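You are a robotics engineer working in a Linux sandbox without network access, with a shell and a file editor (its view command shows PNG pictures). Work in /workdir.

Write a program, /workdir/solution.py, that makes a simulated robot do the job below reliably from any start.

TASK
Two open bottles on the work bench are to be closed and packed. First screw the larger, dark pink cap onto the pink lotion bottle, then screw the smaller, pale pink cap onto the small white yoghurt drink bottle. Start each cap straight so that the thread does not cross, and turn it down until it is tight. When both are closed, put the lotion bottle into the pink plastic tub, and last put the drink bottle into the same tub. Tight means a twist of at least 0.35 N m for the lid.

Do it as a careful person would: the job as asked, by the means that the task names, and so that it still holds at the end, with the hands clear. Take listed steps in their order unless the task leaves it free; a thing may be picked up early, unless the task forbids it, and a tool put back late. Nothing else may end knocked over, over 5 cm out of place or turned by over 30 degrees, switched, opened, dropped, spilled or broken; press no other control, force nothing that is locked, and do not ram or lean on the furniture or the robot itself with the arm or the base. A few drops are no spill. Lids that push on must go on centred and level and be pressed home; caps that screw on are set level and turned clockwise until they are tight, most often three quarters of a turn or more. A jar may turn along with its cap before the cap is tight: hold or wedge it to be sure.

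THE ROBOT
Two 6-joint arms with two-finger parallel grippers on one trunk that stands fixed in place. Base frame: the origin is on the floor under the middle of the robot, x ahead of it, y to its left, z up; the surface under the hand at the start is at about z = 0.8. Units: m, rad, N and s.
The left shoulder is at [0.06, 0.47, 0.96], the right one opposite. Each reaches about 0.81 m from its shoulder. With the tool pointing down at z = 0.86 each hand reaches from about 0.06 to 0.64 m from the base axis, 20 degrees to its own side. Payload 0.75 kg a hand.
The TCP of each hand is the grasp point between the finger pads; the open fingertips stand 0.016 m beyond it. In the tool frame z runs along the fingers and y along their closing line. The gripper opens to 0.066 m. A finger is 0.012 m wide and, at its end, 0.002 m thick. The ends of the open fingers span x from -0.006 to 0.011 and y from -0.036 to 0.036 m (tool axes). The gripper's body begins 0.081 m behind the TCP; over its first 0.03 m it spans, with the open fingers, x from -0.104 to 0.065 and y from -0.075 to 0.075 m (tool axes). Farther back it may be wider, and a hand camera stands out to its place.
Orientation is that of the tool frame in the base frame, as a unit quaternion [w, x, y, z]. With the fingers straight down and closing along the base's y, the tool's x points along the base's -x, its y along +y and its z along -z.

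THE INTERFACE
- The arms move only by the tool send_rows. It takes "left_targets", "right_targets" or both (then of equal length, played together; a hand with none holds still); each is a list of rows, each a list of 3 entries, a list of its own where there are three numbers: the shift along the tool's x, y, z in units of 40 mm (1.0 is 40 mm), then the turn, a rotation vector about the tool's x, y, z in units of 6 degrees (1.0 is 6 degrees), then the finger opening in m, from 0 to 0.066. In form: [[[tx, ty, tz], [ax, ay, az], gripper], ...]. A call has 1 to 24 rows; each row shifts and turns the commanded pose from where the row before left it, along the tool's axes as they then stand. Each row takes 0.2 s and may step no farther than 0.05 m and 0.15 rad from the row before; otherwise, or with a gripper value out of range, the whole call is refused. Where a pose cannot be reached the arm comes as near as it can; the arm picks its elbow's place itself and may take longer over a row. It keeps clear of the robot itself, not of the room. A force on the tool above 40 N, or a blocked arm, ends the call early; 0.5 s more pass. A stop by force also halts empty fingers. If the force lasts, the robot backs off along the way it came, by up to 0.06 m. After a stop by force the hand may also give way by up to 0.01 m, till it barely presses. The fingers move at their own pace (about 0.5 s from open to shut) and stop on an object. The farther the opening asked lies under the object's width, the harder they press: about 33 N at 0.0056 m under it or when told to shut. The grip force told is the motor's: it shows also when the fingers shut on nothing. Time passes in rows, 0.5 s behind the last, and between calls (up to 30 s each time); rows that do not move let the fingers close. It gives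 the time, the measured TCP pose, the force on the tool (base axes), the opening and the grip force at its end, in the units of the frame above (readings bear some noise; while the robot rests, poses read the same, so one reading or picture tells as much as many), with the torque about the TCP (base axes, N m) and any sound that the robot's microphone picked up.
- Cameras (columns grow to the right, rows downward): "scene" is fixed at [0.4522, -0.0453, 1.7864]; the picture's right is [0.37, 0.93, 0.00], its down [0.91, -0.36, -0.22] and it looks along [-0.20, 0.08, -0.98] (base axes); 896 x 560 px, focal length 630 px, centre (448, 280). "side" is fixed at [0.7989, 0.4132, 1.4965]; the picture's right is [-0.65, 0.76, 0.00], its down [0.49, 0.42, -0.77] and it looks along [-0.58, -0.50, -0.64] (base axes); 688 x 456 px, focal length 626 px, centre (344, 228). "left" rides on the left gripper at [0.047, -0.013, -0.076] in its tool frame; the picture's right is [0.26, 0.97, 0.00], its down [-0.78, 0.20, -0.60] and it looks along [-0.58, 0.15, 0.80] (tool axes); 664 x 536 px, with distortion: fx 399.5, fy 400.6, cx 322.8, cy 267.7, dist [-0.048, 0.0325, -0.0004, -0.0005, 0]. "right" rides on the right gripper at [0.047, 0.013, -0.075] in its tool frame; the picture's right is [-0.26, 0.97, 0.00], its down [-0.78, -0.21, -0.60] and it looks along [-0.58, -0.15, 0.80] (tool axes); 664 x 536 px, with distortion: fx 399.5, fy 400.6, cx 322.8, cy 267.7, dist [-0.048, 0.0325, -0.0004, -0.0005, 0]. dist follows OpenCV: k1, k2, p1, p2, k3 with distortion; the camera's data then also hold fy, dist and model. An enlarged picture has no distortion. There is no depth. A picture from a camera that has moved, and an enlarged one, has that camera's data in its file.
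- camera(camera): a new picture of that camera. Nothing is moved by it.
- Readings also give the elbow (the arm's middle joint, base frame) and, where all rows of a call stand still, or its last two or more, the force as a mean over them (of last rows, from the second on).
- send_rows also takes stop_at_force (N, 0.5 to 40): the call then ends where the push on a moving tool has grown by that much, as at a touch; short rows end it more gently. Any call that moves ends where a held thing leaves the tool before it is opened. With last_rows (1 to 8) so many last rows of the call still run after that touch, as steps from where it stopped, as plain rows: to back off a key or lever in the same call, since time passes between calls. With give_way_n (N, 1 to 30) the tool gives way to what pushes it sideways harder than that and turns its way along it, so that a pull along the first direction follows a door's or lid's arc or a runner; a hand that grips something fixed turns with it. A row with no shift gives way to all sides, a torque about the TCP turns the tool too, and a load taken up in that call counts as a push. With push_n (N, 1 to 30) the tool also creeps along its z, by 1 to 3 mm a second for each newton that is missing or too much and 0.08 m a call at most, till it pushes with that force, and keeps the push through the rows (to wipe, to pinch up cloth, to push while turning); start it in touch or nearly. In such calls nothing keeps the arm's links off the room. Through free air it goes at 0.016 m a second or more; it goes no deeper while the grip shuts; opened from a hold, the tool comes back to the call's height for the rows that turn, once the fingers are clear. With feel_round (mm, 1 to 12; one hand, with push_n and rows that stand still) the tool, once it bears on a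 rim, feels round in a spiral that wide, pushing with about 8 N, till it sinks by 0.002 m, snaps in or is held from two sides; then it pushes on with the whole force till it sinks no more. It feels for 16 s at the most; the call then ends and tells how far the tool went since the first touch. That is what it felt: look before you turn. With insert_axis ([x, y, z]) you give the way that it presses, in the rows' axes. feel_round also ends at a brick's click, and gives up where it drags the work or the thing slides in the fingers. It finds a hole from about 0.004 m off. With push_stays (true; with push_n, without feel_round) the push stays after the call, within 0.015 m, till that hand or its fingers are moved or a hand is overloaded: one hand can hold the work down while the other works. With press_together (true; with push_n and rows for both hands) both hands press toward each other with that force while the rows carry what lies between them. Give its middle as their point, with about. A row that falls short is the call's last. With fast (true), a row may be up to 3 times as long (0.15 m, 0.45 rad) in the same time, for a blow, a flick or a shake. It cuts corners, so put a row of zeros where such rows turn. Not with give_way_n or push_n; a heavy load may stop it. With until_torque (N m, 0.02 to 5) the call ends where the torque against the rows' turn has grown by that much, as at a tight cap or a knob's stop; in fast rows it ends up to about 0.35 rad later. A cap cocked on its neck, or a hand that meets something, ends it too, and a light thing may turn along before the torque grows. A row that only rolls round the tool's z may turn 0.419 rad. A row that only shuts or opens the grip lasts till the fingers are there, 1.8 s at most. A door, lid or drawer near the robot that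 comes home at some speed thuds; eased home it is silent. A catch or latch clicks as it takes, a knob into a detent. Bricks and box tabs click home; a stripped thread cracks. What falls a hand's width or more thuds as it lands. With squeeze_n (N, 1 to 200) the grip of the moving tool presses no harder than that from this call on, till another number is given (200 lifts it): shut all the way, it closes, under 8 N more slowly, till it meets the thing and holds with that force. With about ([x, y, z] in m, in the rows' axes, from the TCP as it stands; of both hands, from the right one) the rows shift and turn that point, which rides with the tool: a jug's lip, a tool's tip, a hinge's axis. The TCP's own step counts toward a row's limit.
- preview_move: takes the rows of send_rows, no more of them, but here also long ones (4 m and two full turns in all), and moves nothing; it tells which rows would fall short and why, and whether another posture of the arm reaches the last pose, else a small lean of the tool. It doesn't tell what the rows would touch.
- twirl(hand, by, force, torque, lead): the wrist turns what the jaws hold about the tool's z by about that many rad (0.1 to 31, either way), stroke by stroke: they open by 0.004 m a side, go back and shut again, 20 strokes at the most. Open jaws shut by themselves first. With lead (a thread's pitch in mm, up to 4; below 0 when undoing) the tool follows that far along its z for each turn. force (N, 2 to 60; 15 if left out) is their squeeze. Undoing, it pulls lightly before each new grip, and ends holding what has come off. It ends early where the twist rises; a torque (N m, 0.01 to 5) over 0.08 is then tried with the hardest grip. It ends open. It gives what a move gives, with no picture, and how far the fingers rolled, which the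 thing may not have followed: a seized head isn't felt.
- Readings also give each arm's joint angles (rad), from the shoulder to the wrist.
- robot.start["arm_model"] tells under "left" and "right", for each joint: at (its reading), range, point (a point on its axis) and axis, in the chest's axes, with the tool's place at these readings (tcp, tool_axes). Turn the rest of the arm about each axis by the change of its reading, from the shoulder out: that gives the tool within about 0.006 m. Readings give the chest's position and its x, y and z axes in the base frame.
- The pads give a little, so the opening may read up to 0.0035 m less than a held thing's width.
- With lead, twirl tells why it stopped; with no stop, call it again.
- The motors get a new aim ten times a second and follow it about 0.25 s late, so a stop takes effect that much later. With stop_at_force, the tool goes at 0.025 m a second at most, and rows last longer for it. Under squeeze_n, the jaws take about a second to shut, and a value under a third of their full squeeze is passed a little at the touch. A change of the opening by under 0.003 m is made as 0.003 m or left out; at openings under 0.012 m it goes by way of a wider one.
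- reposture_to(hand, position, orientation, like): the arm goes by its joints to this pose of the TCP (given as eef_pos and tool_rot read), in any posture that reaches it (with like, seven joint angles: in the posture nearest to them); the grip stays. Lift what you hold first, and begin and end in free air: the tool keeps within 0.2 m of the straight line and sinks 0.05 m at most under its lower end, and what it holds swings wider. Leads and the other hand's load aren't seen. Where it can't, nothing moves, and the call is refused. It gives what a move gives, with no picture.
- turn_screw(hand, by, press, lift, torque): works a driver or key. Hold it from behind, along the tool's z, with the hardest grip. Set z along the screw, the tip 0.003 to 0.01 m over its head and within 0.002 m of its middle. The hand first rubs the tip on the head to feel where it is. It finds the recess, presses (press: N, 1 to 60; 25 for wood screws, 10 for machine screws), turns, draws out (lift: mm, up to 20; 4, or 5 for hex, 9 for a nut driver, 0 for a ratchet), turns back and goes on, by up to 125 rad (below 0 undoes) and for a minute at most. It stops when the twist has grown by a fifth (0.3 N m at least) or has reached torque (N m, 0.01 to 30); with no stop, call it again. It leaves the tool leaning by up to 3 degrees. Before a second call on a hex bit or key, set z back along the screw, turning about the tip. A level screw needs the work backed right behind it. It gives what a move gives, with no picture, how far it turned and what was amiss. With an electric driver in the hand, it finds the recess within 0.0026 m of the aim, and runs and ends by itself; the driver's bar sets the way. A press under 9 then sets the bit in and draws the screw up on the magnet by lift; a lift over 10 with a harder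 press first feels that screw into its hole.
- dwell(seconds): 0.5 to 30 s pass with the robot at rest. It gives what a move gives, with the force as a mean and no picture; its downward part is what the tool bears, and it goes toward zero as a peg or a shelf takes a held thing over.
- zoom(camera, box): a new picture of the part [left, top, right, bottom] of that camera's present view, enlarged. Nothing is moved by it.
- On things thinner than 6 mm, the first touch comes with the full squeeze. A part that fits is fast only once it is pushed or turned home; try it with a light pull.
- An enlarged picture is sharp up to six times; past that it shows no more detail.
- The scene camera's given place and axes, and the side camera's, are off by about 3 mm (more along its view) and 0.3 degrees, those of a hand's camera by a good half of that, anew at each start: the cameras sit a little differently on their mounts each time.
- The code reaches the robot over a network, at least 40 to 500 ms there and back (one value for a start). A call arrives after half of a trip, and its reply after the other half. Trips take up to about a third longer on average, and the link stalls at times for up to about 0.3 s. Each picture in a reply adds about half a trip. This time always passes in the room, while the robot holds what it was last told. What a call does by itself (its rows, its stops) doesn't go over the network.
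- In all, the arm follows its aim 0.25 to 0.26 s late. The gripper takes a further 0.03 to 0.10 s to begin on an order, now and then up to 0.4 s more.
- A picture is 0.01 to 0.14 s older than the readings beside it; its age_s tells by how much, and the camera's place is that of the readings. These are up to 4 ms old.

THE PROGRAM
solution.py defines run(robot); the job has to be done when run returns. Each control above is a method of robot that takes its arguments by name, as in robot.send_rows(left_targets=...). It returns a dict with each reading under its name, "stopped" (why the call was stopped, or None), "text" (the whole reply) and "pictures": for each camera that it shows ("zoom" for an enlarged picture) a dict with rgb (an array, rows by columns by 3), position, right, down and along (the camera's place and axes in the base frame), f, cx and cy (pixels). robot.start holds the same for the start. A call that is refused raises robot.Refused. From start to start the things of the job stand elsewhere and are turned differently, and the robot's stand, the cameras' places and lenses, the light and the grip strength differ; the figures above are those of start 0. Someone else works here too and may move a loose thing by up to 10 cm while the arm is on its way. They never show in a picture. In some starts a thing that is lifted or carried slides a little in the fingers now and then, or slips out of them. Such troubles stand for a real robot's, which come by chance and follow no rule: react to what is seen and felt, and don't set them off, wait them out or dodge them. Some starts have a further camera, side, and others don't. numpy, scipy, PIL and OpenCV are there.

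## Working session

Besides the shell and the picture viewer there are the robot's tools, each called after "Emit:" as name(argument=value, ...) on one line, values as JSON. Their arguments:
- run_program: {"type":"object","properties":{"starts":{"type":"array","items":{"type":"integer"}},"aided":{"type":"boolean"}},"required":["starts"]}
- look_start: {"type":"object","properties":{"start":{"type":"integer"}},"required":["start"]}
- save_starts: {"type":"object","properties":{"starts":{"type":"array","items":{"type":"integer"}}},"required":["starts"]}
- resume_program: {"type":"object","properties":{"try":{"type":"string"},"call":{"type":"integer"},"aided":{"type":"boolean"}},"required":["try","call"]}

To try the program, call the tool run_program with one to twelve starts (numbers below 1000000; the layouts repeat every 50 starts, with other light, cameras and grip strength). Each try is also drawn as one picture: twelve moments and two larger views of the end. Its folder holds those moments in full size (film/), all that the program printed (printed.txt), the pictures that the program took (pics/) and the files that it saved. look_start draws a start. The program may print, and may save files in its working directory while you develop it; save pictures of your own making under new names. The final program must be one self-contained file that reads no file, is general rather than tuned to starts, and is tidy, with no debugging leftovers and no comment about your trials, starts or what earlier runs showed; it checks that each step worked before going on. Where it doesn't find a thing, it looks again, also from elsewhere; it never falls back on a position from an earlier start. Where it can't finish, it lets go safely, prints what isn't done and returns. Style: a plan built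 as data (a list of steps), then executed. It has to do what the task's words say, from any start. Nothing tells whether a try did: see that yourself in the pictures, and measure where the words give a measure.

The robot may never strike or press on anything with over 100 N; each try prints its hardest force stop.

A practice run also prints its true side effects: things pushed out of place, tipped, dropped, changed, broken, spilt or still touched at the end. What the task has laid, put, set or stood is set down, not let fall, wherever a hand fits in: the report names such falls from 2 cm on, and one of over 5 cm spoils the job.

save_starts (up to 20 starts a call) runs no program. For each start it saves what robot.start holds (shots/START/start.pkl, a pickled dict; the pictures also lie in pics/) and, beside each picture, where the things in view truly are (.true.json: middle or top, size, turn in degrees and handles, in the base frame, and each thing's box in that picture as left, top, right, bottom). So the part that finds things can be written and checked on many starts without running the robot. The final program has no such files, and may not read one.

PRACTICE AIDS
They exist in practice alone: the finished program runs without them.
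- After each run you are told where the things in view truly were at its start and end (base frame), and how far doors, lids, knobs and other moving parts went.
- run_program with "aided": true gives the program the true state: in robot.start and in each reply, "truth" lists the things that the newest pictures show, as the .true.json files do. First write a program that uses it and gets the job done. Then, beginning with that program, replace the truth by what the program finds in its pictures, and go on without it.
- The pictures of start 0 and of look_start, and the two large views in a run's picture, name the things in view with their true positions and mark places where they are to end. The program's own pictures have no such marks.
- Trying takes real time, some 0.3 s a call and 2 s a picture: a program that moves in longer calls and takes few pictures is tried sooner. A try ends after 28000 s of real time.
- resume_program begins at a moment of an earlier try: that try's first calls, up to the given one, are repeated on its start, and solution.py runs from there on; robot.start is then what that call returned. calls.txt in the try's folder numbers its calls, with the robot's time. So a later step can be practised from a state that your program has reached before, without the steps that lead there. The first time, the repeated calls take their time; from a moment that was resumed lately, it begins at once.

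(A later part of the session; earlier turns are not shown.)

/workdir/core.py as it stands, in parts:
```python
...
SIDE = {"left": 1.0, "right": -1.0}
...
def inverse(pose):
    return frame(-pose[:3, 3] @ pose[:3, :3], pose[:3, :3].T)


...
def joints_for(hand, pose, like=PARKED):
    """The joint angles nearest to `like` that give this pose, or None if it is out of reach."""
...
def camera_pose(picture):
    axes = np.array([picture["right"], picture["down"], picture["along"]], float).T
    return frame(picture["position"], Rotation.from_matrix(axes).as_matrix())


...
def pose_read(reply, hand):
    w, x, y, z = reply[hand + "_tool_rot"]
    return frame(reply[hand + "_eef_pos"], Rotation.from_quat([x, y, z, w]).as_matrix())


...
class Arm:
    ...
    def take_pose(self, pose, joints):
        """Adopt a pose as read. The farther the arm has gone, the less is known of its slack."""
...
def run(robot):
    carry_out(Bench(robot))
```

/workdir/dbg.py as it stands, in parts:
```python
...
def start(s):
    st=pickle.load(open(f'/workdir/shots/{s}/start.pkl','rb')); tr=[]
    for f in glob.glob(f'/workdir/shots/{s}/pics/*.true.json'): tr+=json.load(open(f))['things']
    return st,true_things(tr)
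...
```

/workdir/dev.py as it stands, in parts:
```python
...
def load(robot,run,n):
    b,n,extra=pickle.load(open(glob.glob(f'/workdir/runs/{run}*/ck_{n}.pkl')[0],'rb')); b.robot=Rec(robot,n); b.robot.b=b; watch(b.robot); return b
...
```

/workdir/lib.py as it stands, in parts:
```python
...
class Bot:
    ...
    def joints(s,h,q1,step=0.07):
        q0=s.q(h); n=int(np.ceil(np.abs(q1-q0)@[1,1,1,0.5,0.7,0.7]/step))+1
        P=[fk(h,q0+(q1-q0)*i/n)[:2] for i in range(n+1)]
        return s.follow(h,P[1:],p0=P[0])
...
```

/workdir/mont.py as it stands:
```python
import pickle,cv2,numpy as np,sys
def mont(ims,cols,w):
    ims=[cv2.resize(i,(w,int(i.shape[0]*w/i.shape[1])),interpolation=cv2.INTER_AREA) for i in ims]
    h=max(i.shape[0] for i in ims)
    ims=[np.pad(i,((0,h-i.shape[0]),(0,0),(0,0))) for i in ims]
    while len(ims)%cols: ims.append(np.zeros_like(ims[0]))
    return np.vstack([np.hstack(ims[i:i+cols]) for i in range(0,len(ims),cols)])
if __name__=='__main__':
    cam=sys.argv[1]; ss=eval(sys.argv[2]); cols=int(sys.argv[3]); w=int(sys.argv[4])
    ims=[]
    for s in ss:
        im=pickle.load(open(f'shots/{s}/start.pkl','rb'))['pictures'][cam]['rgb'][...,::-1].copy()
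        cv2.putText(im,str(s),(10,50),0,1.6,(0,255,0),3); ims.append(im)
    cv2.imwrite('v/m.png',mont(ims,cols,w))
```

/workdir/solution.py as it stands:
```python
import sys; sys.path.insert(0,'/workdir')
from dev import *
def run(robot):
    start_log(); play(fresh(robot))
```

```bash
cd /workdir; cat ov.py; python3 ov.py 041_start5 "[80,81,231,232]" 2 760
```

```text
import sys,glob,cv2
from mont import mont
run=sorted(glob.glob(f'runs/{sys.argv[1]}*'))[0]
fs=sorted(glob.glob(run+'/ov/*.jpg'))
if sys.argv[2]!='all': want=eval(sys.argv[2]); fs=[f for f in fs if int(f.split('/')[-1][:3]) in want]
cv2.imwrite('v/m.png',mont([cv2.imread(f) for f in fs],int(sys.argv[3]),int(sys.argv[4])))
```

View /workdir/v/m.png

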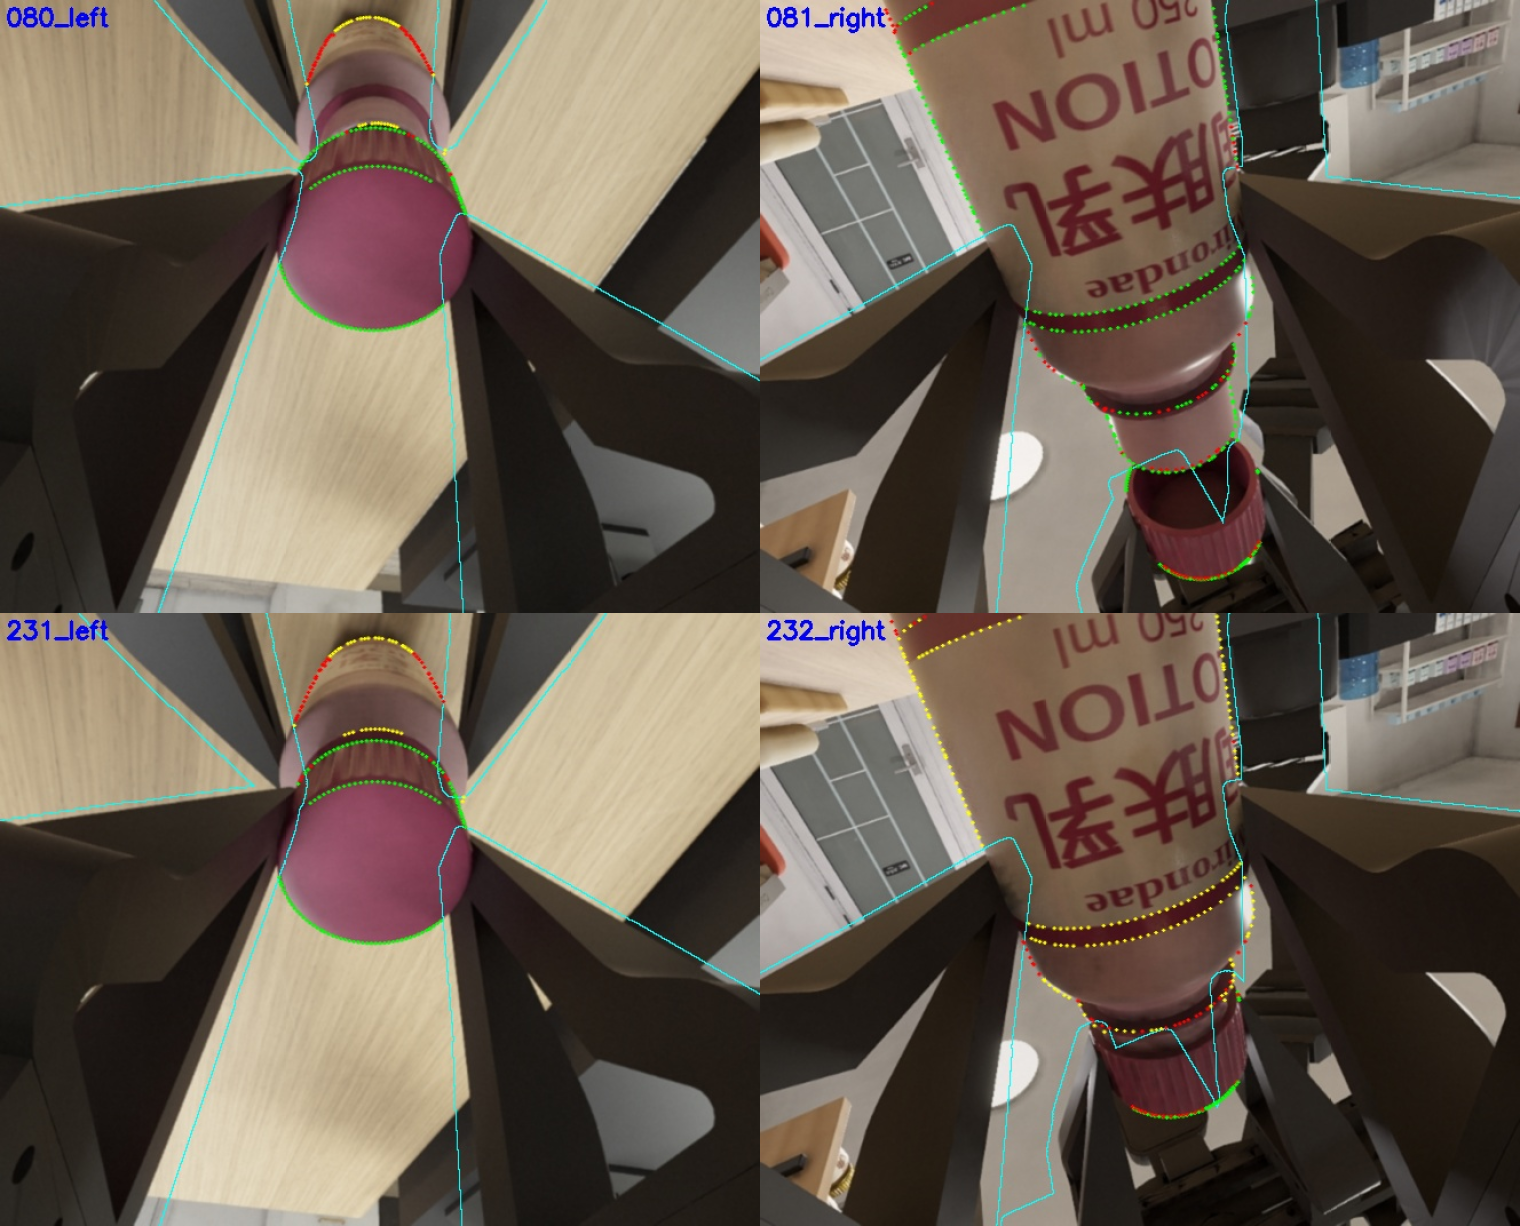

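```bash
cd /workdir; grep -l feel_round runs/*/solution.py | tr '\n' ' '; echo; for r in $(grep -l feel_round runs/*/solution.py); do d=$(dirname $r); echo "## $d"; grep -n -B3 -A3 feel_round $r | cut -c1-220 | head -14; cat $d/printed.txt $d/log.txt 2>/dev/null| grep -i -E "feel|felt|spiral" | cut -c1-400 | head -4; done; for d in runs/04[1]* runs/038* runs/037*; do echo $d $(awk '/=== set the/{n=0;f=1} f&&/ est /{n++} /^=== (screw|take the hands)/{if(f)printf "%d ",(n-4)/2; f=0}' $d/log.txt); done
```

```text
runs/024_start0/solution.py 
## runs/024_start0
19-        b.slide(arm,at(rim-0.002,dx,dy),speed=0.02); print('force',arm.force); both()
20-        if mode=='f':
21-            t=b.robot.last['time_s']
22:            b.send(arm,[row(opening=0)]*2,push_n=5,feel_round=4); print('force',arm.force,'t',b.robot.last['time_s']-t); both()
23-            b.reposture(arm,arm.angles_for(at(rim+0.015)))
24-        else:
25-            path=[arm.angles_for(at(rim-0.004,dx+x,dy+y)) for x,y in [(r*np.cos(a),r*np.sin(a)) for r,a in zip(np.linspace(0.001,0.004,30),np.arange(30)*2*np.pi/10)]]
runs/041_start1
runs/041_start2 1 1
runs/041_start4 3 1
runs/041_start47 1 1
runs/041_start5 9 1
runs/041_start6 1 9 1
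runs/038_start1
runs/038_start2 1 1
runs/038_start3 1 1
runs/038_start4 2 1
runs/037_start0
```

```bash
cd /workdir; cat runs/024_start0/solution.py | cut -c1-200; cat runs/024_start0/printed.txt runs/024_start0/log.txt 2>/dev/null | cut -c1-220 | head -50; awk '/=== set the small/{f=1} /=== take the hands/{f=0} f' runs/041_start6/log.txt | sed -E 's/ (lot|tub|lar):[^ ]*//g' | cut -c1-150 | head -30
```

```text
import sys; sys.path.insert(0,'/workdir')
from dev import *
def run(robot):
    b,_=load(robot,'023','hover'); sys.stdout=open('log.txt','w',buffering=1)
    c=DRINK_CLOSURE
    arm, holder, bottle, cap = cast(b, c); rim=bottle.shape.height
    def at(height,dx=0,dy=0): return carrying(arm, bottle.pose() @ frame((dx,dy,height)), pointing(bearing(arm.hand, bottle.pose()), 0, FIRST_ROLL))
    def both(): b.doubt(cap); b.doubt(bottle); b.look(arm); b.look(holder)
    def circle(r,turns,depth):
        path=[]; n=int(12*turns)
        for k in range(1,n+1):
            a=2*np.pi*k/12; rr=r*min(1,k/(n*0.7))
            path.append(arm.angles_for(at(rim-depth,rr*np.cos(a),rr*np.sin(a))))
        return path
    try:
      for mode,(dx,dy) in zip('ffss',[(0.003,0),(-0.002,0.002),(0.003,0),(-0.002,0.002)]):
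        print('=====',mode,dx,dy)
        b.reach(arm,at(rim+0.012,dx,dy),leeway=2); both()
        b.slide(arm,at(rim-0.002,dx,dy),speed=0.02); print('force',arm.force); both()
        if mode=='f':
            t=b.robot.last['time_s']
            b.send(arm,[row(opening=0)]*2,push_n=5,feel_round=4); print('force',arm.force,'t',b.robot.last['time_s']-t); both()
            b.reposture(arm,arm.angles_for(at(rim+0.015)))
        else:
            path=[arm.angles_for(at(rim-0.004,dx+x,dy+y)) for x,y in [(r*np.cos(a),r*np.sin(a)) for r,a in zip(np.linspace(0.001,0.004,30),np.arange(30)*2*np.pi/10)]]
            for k in range(0,30,5):
                b.drive(arm,path[k:k+5]); print(' k',k,rel(b)[:100],arm.force)
                if cap_on_neck(bottle,cap)[0]<rim-0.002: break
            both()
    except Exception: traceback.print_exc(file=sys.stdout)
===== f 0.003 0
  054_right sma:0.90/0.97/0.77 dri:0.66/0.88/0.41  est [ 2.9 -0.5 12.3] t0.8 bt0.5 true [ 3. -1. 13.] ct0 bt0 bz800
  055_left dri:0.93/0.99/0.53 tub:0.79/0.91/0.33 sma:0.63/0.78/0.20  est [ 2.8 -0.5 12.7] t0.5 bt0.4 true [ 3. -1. 13.] ct0 bt0 bz800
force [13.5 16.9 16.7]
  057_right sma:0.90/0.96/0.78 dri:0.63/0.98/0.37  est [ 5.1  0.6 -0.1] t0.3 bt0.5 true [5. 0. 0.] ct1 bt0 bz800
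  058_left dri:0.89/0.99/0.44 tub:0.72/0.85/0.30 sma:0.48/1.00/0.16  est [ 5.   0.6 -0. ] t0.3 bt0.6 true [5. 0. 0.] ct1 bt0 bz800
  [59] TEXT the right tool went since the first touch: [0.0081, -0.0079, -0.0002]
force [ 9.5 13.2 20.9] t 16.200000000000003
  060_right sma:0.87/0.97/0.78 dri:0.72/1.00/0.40  est [14.8 -5.2 -0.1] t0.6 bt1.5 true [16. -5.  0.] ct1 bt2 bz800
  061_left dri:0.94/0.96/0.46 tub:0.70/0.73/0.28  est [14.6 -5.2 -0.4] t0.7 bt1.7 true [16. -5.  0.] ct1 bt2 bz800
===== f -0.002 0.002
  064_right sma:0.87/0.99/0.79 dri:0.76/0.96/0.47  est [-2.2  2.2  9.1] t0.8 bt1.3 true [-1.  3.  8.] ct2 bt1 bz800
  065_left dri:0.94/0.98/0.50 tub:0.77/0.96/0.33 sma:0.63/0.78/0.21  est [-2.1  2.2  9.4] t0.6 bt1.2 true [-1.  3.  9.] ct2 bt1 bz800
force [16.1 18.9  1.6]
  067_right sma:0.86/1.00/0.78 dri:0.56/0.90/0.34  est [-1.3  1.9  1.4] t0.4 bt1.6 true [0. 2. 1.] ct1 bt1 bz800
  068_left dri:0.94/0.99/0.45 tub:0.72/0.91/0.33 sma:0.68/0.83/0.17  est [-1.2  1.9  1.1] t0.5 bt1.4 true [0. 1. 1.] ct1 bt1 bz800
  [69] TEXT the right tool went since the first touch: [0.0038, -0.0012, -0.0013]
force [-1.   6.6 10.3] t 18.400000000000006
  070_right sma:0.85/0.98/0.78 dri:0.57/0.96/0.35  est [-2.4 -0.6  0.6] t4.0 bt2.3 true [ 0. -2. -2.] ct3 bt1 bz800
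  071_left dri:0.84/0.97/0.41 tub:0.78/0.92/0.30 sma:0.57/0.72/0.12  est [-2.7 -0.8 -0.7] t4.1 bt2.2 true [ 0. -2. -2.] ct3 bt1 bz800
===== s 0.003 0
  074_right sma:0.88/0.97/0.80 dri:0.73/0.98/0.36  est [ 2.  -0.2 14.9] t1.5 bt3.9 true [ 7.  0. 14.] ct2 bt2 bz800
  075_left dri:0.83/0.93/0.52 tub:0.72/0.84/0.30 sma:0.41/0.06/0.23  est [ 2.  -0.  15.3] t1.1 bt2.8 true [ 7.  0. 14.] ct2 bt2 bz800
force [-1.1 -1.1  8.1]
  077_right sma:0.89/0.97/0.79 dri:0.72/0.96/0.33  est [ 1.7 -0.7  1.4] t1.2 bt3.8 true [ 8.  1. -1.] ct3 bt2 bz800
  078_left dri:0.70/0.96/0.43 tub:0.68/0.93/0.31 sma:0.53/0.01/0.18  est [ 1.9 -0.3  1.1] t0.7 bt3.1 true [ 8.  1. -1.] ct3 bt2 bz800
 k 0  est [3.3 1.1 0.9] t0.6 bt3.3 true [9. 2. 0.] ct3 bt2 bz799 [15.9 17.8  8. ]
 k 5  est [3.8 1.5 1.1] t0.6 bt3.1 true [ 9.  2. -1.] ct3 bt2 bz800 [-17.4 -17.5   2.3]
 k 10  est [4.5 1.6 1. ] t0.9 bt3.2 true [10.  3.  0.] ct2 bt2 bz799 [12.6 14.1  6.6]
 k 15  est [4.2 1.3 1.1] t0.2 bt3.0 true [10.  2. -1.] ct3 bt2 bz800 [-17.  -18.4   1.3]
 k 20  est [6.  3.1 0.9] t0.7 bt3.1 true [11.  4. -1.] ct3 bt2 bz800 [18.  21.6  8. ]
 k 25  est [7.  1.3 0.7] t0.6 bt3.1 true [13.  2. -1.] ct3 bt2 bz800 [-18.2 -18.    0.7]
  085_right sma:0.85/0.97/0.78 dri:0.53/0.98/0.34  est [6.1 0.8 1.2] t1.3 bt3.7 true [13.  2. -1.] ct3 bt2 bz800
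  086_left dri:0.81/0.96/0.46 tub:0.68/0.93/0.28 sma:0.43/1.00/0.20  est [7.3 1.5 1. ] t0.7 bt2.5 true [13.  2. -1.] ct3 bt2 bz800
===== s -0.002 0.002
  091_right sma:0.88/0.95/0.78 dri:0.57/0.94/0.36  est [ 1.3  2.  11.6] t1.8 bt0.9 true [ 3.  2. 10.] ct3 bt2 bz800
  092_left dri:0.92/0.95/0.50 tub:0.78/0.97/0.31 sma:0.72/0.87/0.25  est [ 1.3  2.3 10.5] t1.2 bt1.7 true [ 3.  2. 10.] ct3 bt2 bz800
force [18.8 22.7  2.7]
  094_right sma:0.87/0.98/0.77 dri:0.67/0.96/0.44  est [-2.9  0.8 -0.2] t0.3 bt2.1 true [0. 1. 0.] ct2 bt2 bz800
  095_left dri:0.91/0.94/0.42 tub:0.69/0.95/0.31 sma:0.62/0.77/0.18  est [-2.7  1.2 -0.8] t0.5 bt2.1 true [0. 1. 0.] ct2 bt2 bz800
 k 0  est [-3.7  4.3  0.7] t0.6 bt2.1 true [0. 4. 1.] ct2 bt2 bz800 [11.3 14.8  0.7]
 k 5  est [-1.4 -0.6  0.1] t0.5 bt2.2 true [1. 0. 1.] ct2 bt2 bz800 [-16.6 -20.6  -4.7]
 k 10  est [-4.3  3.8 -0.8] t0.5 bt2.2 true [-2.  4.  0.] ct2 bt2 bz800 [17.1 21.7  4.9]
 k 15  est [-0.3 -0.4 -0.9] t0.2 bt2.2 true [2. 0. 0.] ct2 bt2 bz800 [-16.8 -20.4  -4.7]
 k 20  est [-2.5  4.2 -1.1] t0.7 bt2.1 true [1. 4. 0.] ct2 bt2 bz800 [19.3 22.6  3.7]
 k 25  est [ 0.9  0.6 -0.6] t0.4 bt2.1 true [4. 1. 0.] ct2 bt2 bz800 [-16.5 -20.6  -4.4]
  102_right sma:0.89/0.97/0.77 dri:0.59/0.95/0.37  est [ 0.5  0.1 -0.5] t0.5 bt2.2 true [5. 1. 0.] ct2 bt2 bz800
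  103_left dri:0.92/0.96/0.41 tub:0.73/0.88/0.31 sma:0.58/0.81/0.17  est [ 1.6  0.5 -1.2] t0.6 bt1.7 true [5. 1. 0.] ct2 bt2 bz800
=== set the small cap level on the drink bottle call 223 t 326.7
  227_right sma:0.84/1.00/0.75 dri:0.90/1.00/0.60  est [-3.7 -2.5 38.5] t1.4 bt0.6 true [-4. -2. 38.] ct0 bt0 bz800
  228_left sma:0.85/1.00/0.59 dri:0.84/1.00/0.52  est [-4.1 -2.9 38.4] t0.7 bt0.3 true [-4. -2. 38.] ct0 bt0 bz800
  232_right sma:0.83/1.00/0.74 dri:0.90/1.00/0.47  est [ 0.1  0.2 18.8] t0.4 bt0.3 true [ 1.  0. 18.] ct1 bt0 bz800
  233_left sma:0.80/1.00/0.51 dri:0.90/1.00/0.52  est [ 0.1  0.2 18.4] t0.3 bt0.3 true [ 1.  0. 18.] ct1 bt0 bz800
  243_right sma:0.84/1.00/0.75 dri:0.86/0.99/0.47  est [ 0.6 -0.  19. ] t0.2 bt0.3 true [ 0.  0. 19.] ct1 bt0 bz800
  244_left sma:0.80/1.00/0.51 dri:0.90/1.00/0.52  est [ 0.8  0.1 19.3] t0.6 bt0.1 true [ 0.  0. 19.] ct1 bt0 bz800
  254_right sma:0.83/1.00/0.76 dri:0.55/1.00/0.41  est [ 0.2 -1.2 17.3] t1.6 bt2.4 true [ 0.  0. 16.] ct0 bt1 bz800
  255_left sma:0.48/1.00/0.51 dri:0.82/1.00/0.52  est [ 0.1 -1.  17.1] t0.9 bt1.3 true [ 0.  0. 17.] ct0 bt1 bz800
  265_right sma:0.84/1.00/0.75 dri:0.55/1.00/0.47  est [ 0.9 -0.  21.9] t1.0 bt1.9 true [ 1.  2. 20.] ct1 bt0 bz800
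  266_left sma:0.83/1.00/0.53 dri:0.52/1.00/0.52  est [ 1.   0.2 21.8] t0.7 bt1.8 true [ 1.  2. 20.] ct1 bt0 bz800
  277_right sma:0.86/1.00/0.76 dri:0.60/1.00/0.45  est [ 0.1 -0.  20.6] t1.2 bt2.5 true [ 0.  2. 19.] ct1 bt0 bz800
  278_left sma:0.81/1.00/0.53 dri:0.47/1.00/0.51  est [ 0.2 -0.  20.7] t0.7 bt2.6 true [ 0.  2. 20.] ct1 bt0 bz800
  287_right sma:0.82/1.00/0.76 dri:0.85/1.00/0.50  est [-0.1 -0.7 19.6] t1.3 bt0.7 true [ 0. -1. 19.] ct1 bt0 bz800
  288_left sma:0.74/1.00/0.53 dri:0.43/1.00/0.52  est [-0.1 -0.9 19.2] t1.1 bt0.7 true [ 0.  0. 19.] ct1 bt0 bz800
  297_right sma:0.80/1.00/0.76 dri:0.92/0.99/0.47  est [-3.1  3.7 16.5] t2.0 bt0.5 true [-3.  4. 16.] ct2 bt0 bz800
  298_left sma:0.64/1.00/0.55 dri:0.46/1.00/0.52  est [-3.1  3.6 16.2] t2.1 bt0.5 true [-3.  4. 16.] ct2 bt0 bz800
  308_right sma:0.79/1.00/0.77 dri:0.95/1.00/0.48  est [-2.1  4.6 23.2] t2.3 bt0.3 true [-2.  5. 22.] ct2 bt0 bz800
  309_left sma:0.63/1.00/0.62 dri:0.42/1.00/0.51  est [-2.   4.5 23.1] t2.5 bt0.3 true [-2.  5. 23.] ct2 bt0 bz800
  318_right sma:0.78/1.00/0.77 dri:0.93/1.00/0.51  est [-3.1  4.1 18.1] t2.8 bt0.3 true [-3.  5. 17.] ct2 bt0 bz800
  319_left sma:0.67/1.00/0.55 dri:0.41/1.00/0.54  est [-3.1  3.9 18. ] t2.9 bt0.3 true [-3.  5. 17.] ct2 bt0 bz800
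  329_right sma:0.78/1.00/0.76 dri:0.91/1.00/0.51  est [-3.7  5.7 22.2] t3.0 bt0.2 true [-4.  6. 21.] ct2 bt0 bz800
  330_left sma:0.60/1.00/0.62 dri:0.43/1.00/0.54  est [-3.6  5.6 22.2] t3.1 bt0.2 true [-4.  6. 22.] ct2 bt0 bz800
Could not set the small cap level on the drink bottle: the small cap does not go onto the neck.
=== set the small cap level on the drink bottle call 369 t 522.0
  373_right sma:0.86/1.00/0.75 dri:0.88/1.00/0.59  est [-1.4 -1.5 41.8] t1.4 bt0.9 true [-2. -2. 41.] ct1 bt0 bz800
  374_left sma:0.82/1.00/0.61 dri:0.79/1.00/0.53  est [-1.4 -1.7 41.8] t0.7 bt0.9 true [-2. -2. 41.] ct1 bt0 bz800
  376_right sma:0.83/1.00/0.76 dri:0.88/1.00/0.47  est [ 0.6 -0.6 19.1] t0.1 bt0.7 true [ 0. -1. 18.] ct2 bt0 bz800
  377_left sma:0.79/1.00/0.51 dri:0.84/1.00/0.53  est [ 0.5 -0.6 18.2] t0.2 bt0.6 true [ 0. -1. 17.] ct2 bt0 bz800
  386_right sma:0.86/1.00/0.76 dri:0.89/1.00/0.36  est [-0.6  0.9 -5.8] t1.5 bt1.3 true [-1.  0. -4.] ct1 bt1 bz800
```

```bash
cd /workdir; python3 ov.py 041_start6 "[243,244,254,255,287,288]" 2 700; grep -n "" runs/041_start6/calls.txt | sed -n 232,256p | cut -c1-100 | tr '\n' ';'
```

```text
232:232 342.2 s camera;233:233 342.7 s camera;234:234 344.6 s send_rows;235:235 345.6 s send_rows;236:236 347.2 s send_rows;237:237 348.2 s send_rows;238:238 350.0 s send_rows;239:239 350.9 s send_rows;240:240 352.0 s send_rows;241:241 353.6 s send_rows;242:242 354.7 s send_rows;243:243 354.9 s camera;244:244 355.5 s camera;245:245 357.4 s send_rows;246:246 358.4 s send_rows;247:247 360.0 s send_rows;248:248 361.6 s send_rows;249:249 363.6 s send_rows;250:250 364.6 s send_rows;251:251 365.5 s send_rows;252:252 367.1 s send_rows;253:253 368.0 s send_rows;254:254 368.3 s camera;255:255 368.9 s camera;256:256 370.8 s send_rows;
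```

View /workdir/v/m.png

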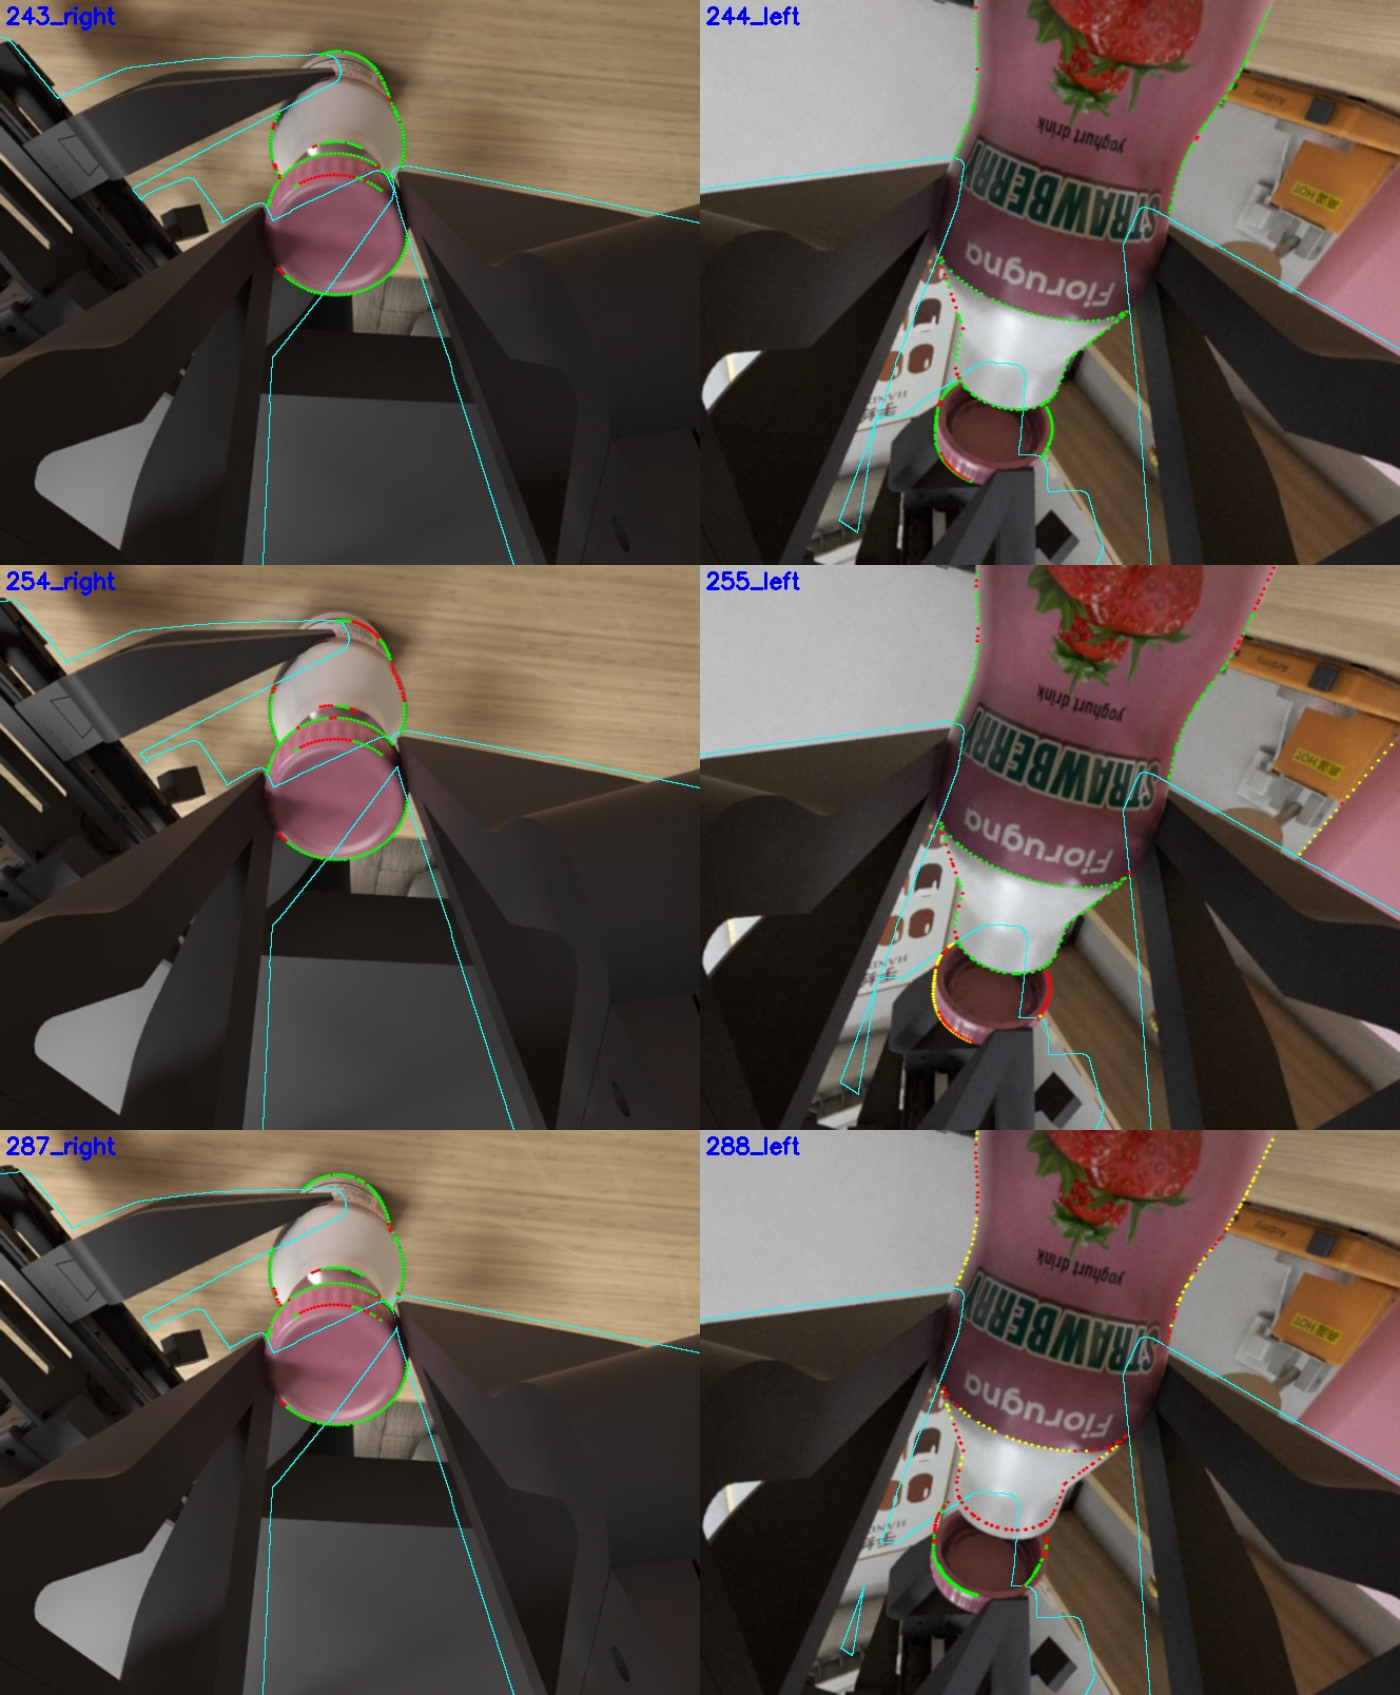

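```bash
cd /workdir; for d in runs/041*; do echo $d $(stat -c %y $d/ck_0.pkl | cut -c12-19) $(stat -c %y $d/log.txt | cut -c12-19) $(stat -c %y $d/film.png | cut -c12-19); done; awk '/=== put the lotion/{f=1} /=== put the drink/{f=0} f' runs/041_start47/log.txt | cut -c1-190;  awk '/=== put the lotion/{f=1} /=== put the drink/{f=0} f' runs/041_start6/log.txt | cut -c1-190 | tail -22
```

```text
runs/041_start1 05:50:53 07:31:47 00:00:00
runs/041_start2 05:51:23 07:31:47 00:00:00
runs/041_start4 05:50:51 07:31:47 00:00:00
runs/041_start47 05:50:53 07:31:47 00:00:00
runs/041_start5 05:50:53 07:31:47 00:00:00
runs/041_start6 05:51:21 07:31:47 00:00:00
=== put the lotion bottle into the tub call 310 t 434.1
  STOW right [-21.   0.   4.] head 10 lean 33 gap 0 reach 0.597
  312_right lar:0.95/0.32/1.00 lot:0.71/1.00/0.72 
  315_right lar:0.96/0.90/0.82 
  320_right lar:0.82/0.60/1.00 lot:0.88/1.00/0.20 
  324_right lar:0.82/0.64/1.00 lot:0.78/1.00/0.24 
  330_right lar:0.83/0.66/0.76 lot:0.89/1.00/0.19 
  337_right lar:0.82/1.00/0.78 lot:0.95/1.00/0.19 
  338_scene tub:0.72/0.99/0.92 lot:0.81/0.84/0.72 lar:0.43/0.75/0.25 
  339_side sma:0.94/1.00/0.73 tub:0.78/0.98/0.93 lot:0.88/0.99/0.83 dri:0.86/1.00/0.73 lar:0.80/1.00/0.62 
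  341_right lar:0.83/1.00/0.78 tub:1.00/1.00/0.21 lot:0.97/1.00/0.19 
  343_right lar:0.79/1.00/0.78 lot:0.95/0.86/0.20 tub:1.00/1.00/0.23 
  [344] STOP stopped in row 5 (right hand): the force on the tool passed its limit at 40 N (the readings are from after the
  346_right lar:0.78/0.99/0.79 lot:0.95/0.45/0.20 tub:1.00/1.00/0.17 
  [347] STOP stopped in row 3 (right hand): the force on the tool passed its limit at 40 N (the readings are from after the
  LETGO est [575. -38. 806.] t1 true lot 582,-33,805 y96 t1
  356_scene tub:0.75/1.00/1.00 lar:0.95/1.00/0.77 
  357_side tub:0.80/0.98/1.00 sma:0.98/1.00/1.00 dri:0.89/1.00/0.76 lar:1.00/1.00/0.53 
=== put the lotion bottle into the tub call 455 t 640.8
  STOW left [-21.  -8.   4.] head -19 lean 40 gap 5 reach 0.597
  457_left lar:0.95/1.00/1.00 tub:0.90/1.00/0.94 lot:0.82/1.00/0.73 dri:0.65/1.00/0.19 
  460_left lar:0.98/1.00/1.00 tub:0.90/1.00/0.68 lot:0.99/1.00/0.13 
  464_left lar:0.94/1.00/1.00 tub:0.89/1.00/0.61 lot:0.97/1.00/0.16 
  470_left lar:0.95/1.00/1.00 tub:0.96/1.00/0.41 lot:0.95/1.00/0.23 
  473_left lar:0.96/1.00/1.00 tub:0.99/1.00/0.43 lot:0.96/1.00/0.26 
  478_left lar:0.87/1.00/0.67 tub:0.83/1.00/0.49 lot:0.97/1.00/0.24 
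  483_left lar:0.78/1.00/0.65 lot:0.89/1.00/0.24 
  484_scene tub:1.00/0.97/0.58 sma:1.00/1.00/0.34 dri:0.67/1.00/0.26 lot:0.96/1.00/0.24 
  485_side sma:0.91/1.00/0.73 tub:0.92/1.00/0.74 lot:0.93/0.99/0.60 dri:0.66/1.00/0.36 
  487_left lar:0.74/1.00/0.64 lot:0.95/1.00/0.25 
  489_left lar:0.86/1.00/0.66 lot:0.81/0.75/0.20 tub:0.92/1.00/0.12 
  491_left lar:0.89/1.00/0.65 tub:0.74/1.00/0.13 
  LETGO est [591.   7. 810.] t0 true lot 590,13,809 y13 t1
  500_scene tub:0.18/1.00/1.00 lar:0.99/1.00/0.88 lot:0.98/0.82/0.63 dri:0.87/1.00/0.45 sma:1.00/1.00/0.33 
  501_side lar:0.89/1.00/1.00 sma:0.91/1.00/0.84 dri:0.96/1.00/0.52 tub:0.12/0.97/0.51 
Could not put the lotion bottle into the tub: the tub is not where it was.
=== take the hands away call 501 t 716.5
=== find the things call 507 t 723.7
  510_scene tub:1.00/1.00/1.00 lar:0.24/0.94/1.00 sma:0.85/1.00/1.00 dri:0.66/0.98/0.65 lot:0.39/0.46/0.70 
```

```bash
cd /workdir; python3 ov.py 041_start47 "range(335,357)" 4 480
```

```text
(no output)
```

View /workdir/v/m.png

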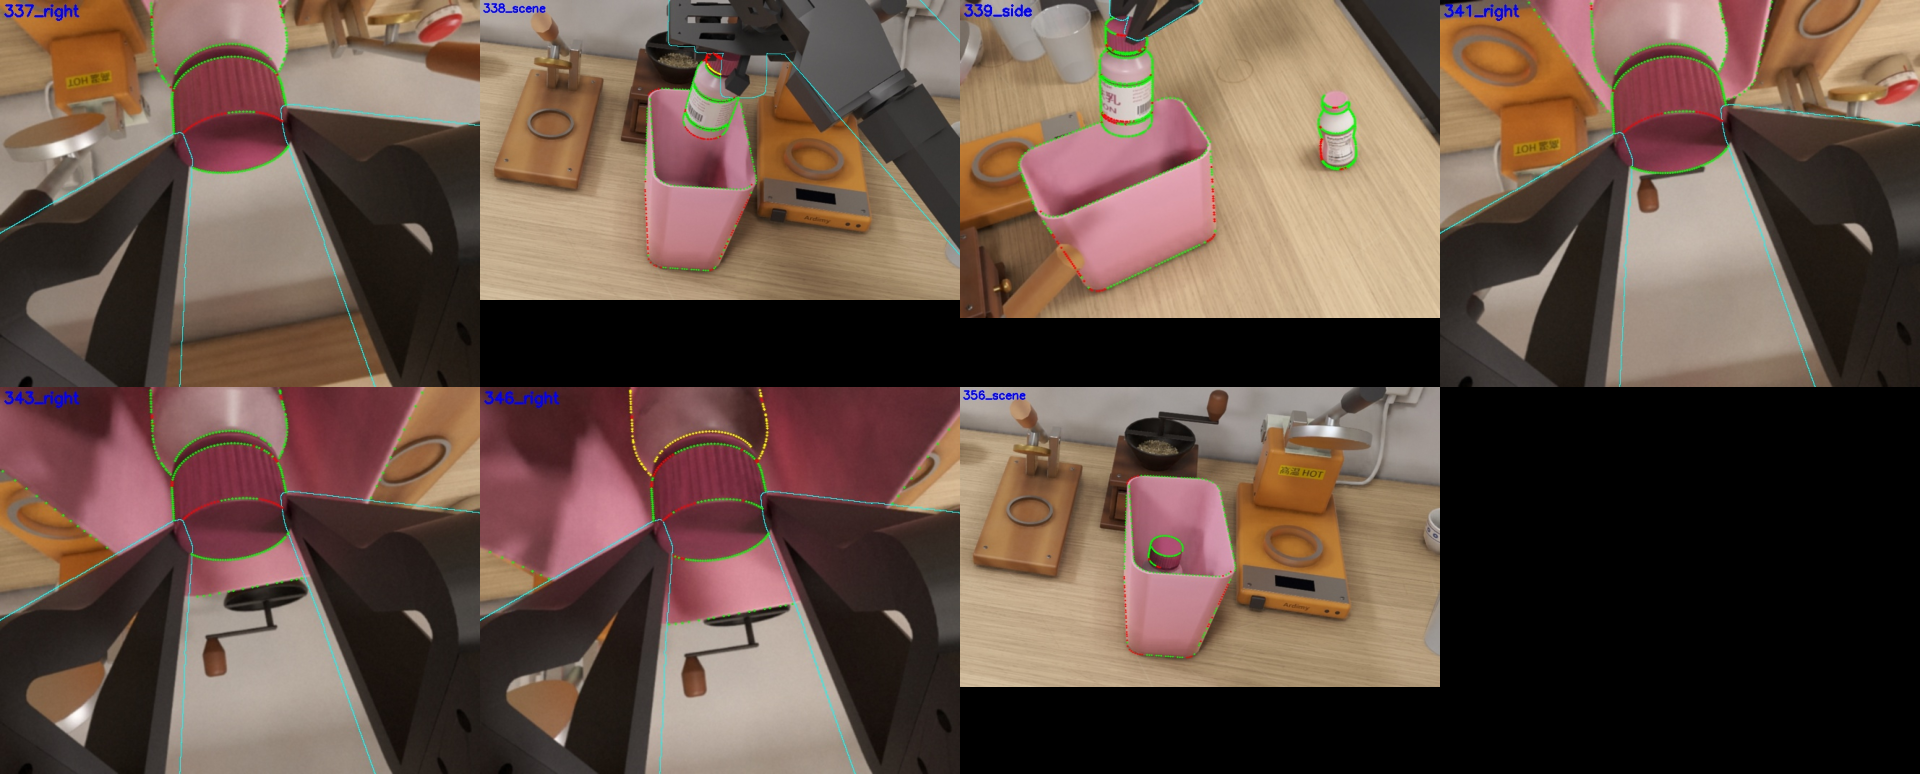

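```bash
cd /workdir; for d in runs/041*; do echo $d $(stat -c %y $d/ck_0.pkl | cut -c12-19) $(stat -c %y $d/ov/$(ls $d/ov | tail -1) | cut -c12-19); done; cat dbg.py | head -40; ls runs/041_start5/pics | head -8; ls runs/041_start5/pics | wc -l
```

```text
runs/041_start1 05:50:53 05:51:26
runs/041_start2 05:51:23 06:26:10
runs/041_start4 05:50:51 06:18:00
runs/041_start47 05:50:53 06:27:23
runs/041_start5 05:50:53 06:15:04
runs/041_start6 05:51:21 06:38:37
import numpy as np, cv2, pickle, json, glob
from core import *
from mont import mont
np.set_printoptions(precision=2,suppress=True,linewidth=200)
def true_things(truth):
    out={}
    for t in truth or []:
        if 'centre' not in t or 'size' not in t:
            if t['name']=='pink strainer tub' and 'top' in t and 'tub' not in out: out['tub']=frame([*t['top'][:2],0.8],about_z(np.radians(t['yaw'])))
            continue
        n={'lotion bottle':'lotion bottle','yoghurt drink':'drink bottle','pink strainer tub':'tub'}.get(t['name'])
        if t['name']=='lid': n='large cap' if max(t['size'])>0.036 else 'small cap'
        if n: out[n]=frame([*t['centre'][:2],t['foot_top_z'][0]],about_z(np.radians(t['yaw'])))
    return out
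def start(s):
    st=pickle.load(open(f'/workdir/shots/{s}/start.pkl','rb')); tr=[]
    for f in glob.glob(f'/workdir/shots/{s}/pics/*.true.json'): tr+=json.load(open(f))['things']
    return st,true_things(tr)
class Fake:
    def __init__(s,st): s.start=st
def draw(view,matches,k=2,box=None,text=''):
    im=cv2.resize(np.clip(view.colours-BLACK,0,255).astype(np.uint8)[...,::-1],None,fx=k,fy=k,interpolation=cv2.INTER_CUBIC)
    m=cv2.resize((view.robot_range<9).astype(np.uint8),None,fx=k,fy=k,interpolation=cv2.INTER_NEAREST)
    im[(cv2.dilate(m,np.ones((3,3),np.uint8))-m)>0]=(255,255,0)
    P=[]
    for mt in matches:
        if not mt or not len(mt.outline): continue
        o=mt.outline; P.append(o.pixels)
        for i,uv in enumerate(o.pixels):
            col=(0,255,0) if hasattr(o,'hits') and o.hits[i] else (0,0,255)
            if not mt.good and col[1]: col=(0,255,255)
            cv2.circle(im,tuple((((uv+0.5)*k-0.5)*8).round().astype(int)),8,col,-1,cv2.LINE_AA,3)
    if box is not None and P:
        pts=np.vstack(P)*k; c=(pts.min(0)+pts.max(0))/2; h=max(np.ptp(pts,axis=0).max()/2+10*k,20*k)
        im=cv2.getRectSubPix(im,(int(2*h),int(2*h)),(float(c[0]),float(c[1]))); im=cv2.resize(im,(box,box),interpolation=cv2.INTER_AREA)
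    cv2.putText(im,text,(5,22),0,0.7,(255,0,0),2)
    return im
def say(m): return '-' if not m else f'{m.fit:.2f}/{m.paint:.2f}/{m.outline.share:.2f}'
000_left.json
000_left.png
000_right.json
000_right.png
000_scene.json
000_scene.png
000_side.json
000_side.png
126
```

```bash
cd /workdir; cat > rp.py <<'E'
"passive replay of hand-camera pictures from a checkpoint"
import sys,re,core
from dbg import *
from dev import rel,Rec
def pictures(run):
    "call number -> picture"
    d=glob.glob(f'/workdir/runs/{run}*')[0]
    calls=[int(l.split()[0]) for l in open(d+'/calls.txt') if l.split()[-1] in('camera','zoom')]
    fs=[f for f in sorted(glob.glob(d+'/pics/*.png'),key=lambda f:int(f.split('/')[-1].split('_')[0])) if not f.split('/')[-1].startswith('000_')]
    assert len(fs)==len(calls),(len(fs),len(calls))
    return d,dict(zip(calls,fs))
def picture(f):
    p=json.load(open(f[:-4]+'.json')); p['rgb']=cv2.imread(f)[...,::-1].copy(); return p
class Replay:
    def __init__(s,run,n):
        s.d,s.P=pictures(run); s.b,_,_=pickle.load(open(f'{s.d}/ck_{n}.pkl','rb')); s.b.robot=s; s.queue=[k for k in sorted(s.P) if k>n]; s.T={}
        s.true={int(m[1]):m[2] for l in open(s.d+'/log.txt') if (m:=re.match(r'\s+(\d+)_.* true (\[.*)',l))}
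        s.mount={}
        for h in SIDE:
            p=json.load(open(f'{s.d}/pics/000_{h}.json')); s.mount[h]=None
        st=pickle.load(open(f"/workdir/shots/{int(run.split('start')[1])%50}/start.pkl",'rb'))
        s.mount={h:inverse(pose_read(st,h))@camera_pose(st['pictures'][h]) for h in SIDE}
    def hand(s,k): return s.P[k].split('_')[-1][:-4]
    def place(s,k):
        h=s.hand(k); arm=s.b.arms[h]; t=camera_pose(picture(s.P[k]))@inverse(s.mount[h]); arm.take_pose(t,joints_for(h,t,arm.joints.read))
    def camera(s,camera):
        k=next(k for k in s.queue if s.hand(k)==camera); s.queue.remove(k); s.n=k; return {'pictures':{camera:picture(s.P[k])}}
E
python3 - <<'E'
import sys; sys.path.insert(0,'/workdir')
from rp import *
ims=[]
for run,k in(('041_start5',80),('041_start2',None),('041_start4',None),('041_start47',None)):
    d,P=pictures(run)
    if k is None:
        L=open(d+'/log.txt').read().split('=== set the large')[1].split('\n'); k=int(L[3].split('_')[0]); print(L[3][:150]); print(L[4][:150])
    im=cv2.imread(f'{d}/ov/{k:03d}_left.jpg'); raw=cv2.imread(P[k])
    ims+=[cv2.resize(x[0:300,200:460],None,fx=1.8,fy=1.8,interpolation=cv2.INTER_CUBIC) for x in(raw,im)]
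cv2.imwrite('/workdir/v/m.png',np.vstack([np.hstack(ims[0::2]),np.hstack(ims[1::2])]))
E
```

```text
  078_left lar:0.90/1.00/0.70 lot:0.82/1.00/0.47  est [-0.4  0.6 16.8] t0.4 bt0.2 true [ 0.  0. 18.] ct1 bt0 bz800
  079_right lot:0.77/1.00/0.63 lar:0.76/1.00/0.52 tub:0.92/1.00/0.24  est [-0.4  0.5 17.2] t0.2 bt0.7 true [ 0.  0. 18.] ct1 bt0 bz800
  107_left lar:0.97/1.00/0.69 lot:0.57/0.99/0.38  est [ 1.4 -0.6 20.7] t1.0 bt0.2 true [ 1. -1. 21.] ct1 bt0 bz800
  108_right lot:0.83/0.98/0.56 lar:0.67/1.00/0.43  est [ 1.4 -0.8 21.2] t0.9 bt0.1 true [ 1. -1. 21.] ct1 bt0 bz800
  107_left lar:0.97/1.00/0.69 lot:0.57/0.99/0.38  est [ 1.4 -0.6 20.7] t1.0 bt0.2 true [ 1. -1. 21.] ct1 bt0 bz800
  108_right lot:0.83/0.98/0.56 lar:0.67/1.00/0.43  est [ 1.4 -0.8 21.2] t0.9 bt0.1 true [ 1. -1. 21.] ct1 bt0 bz800
```

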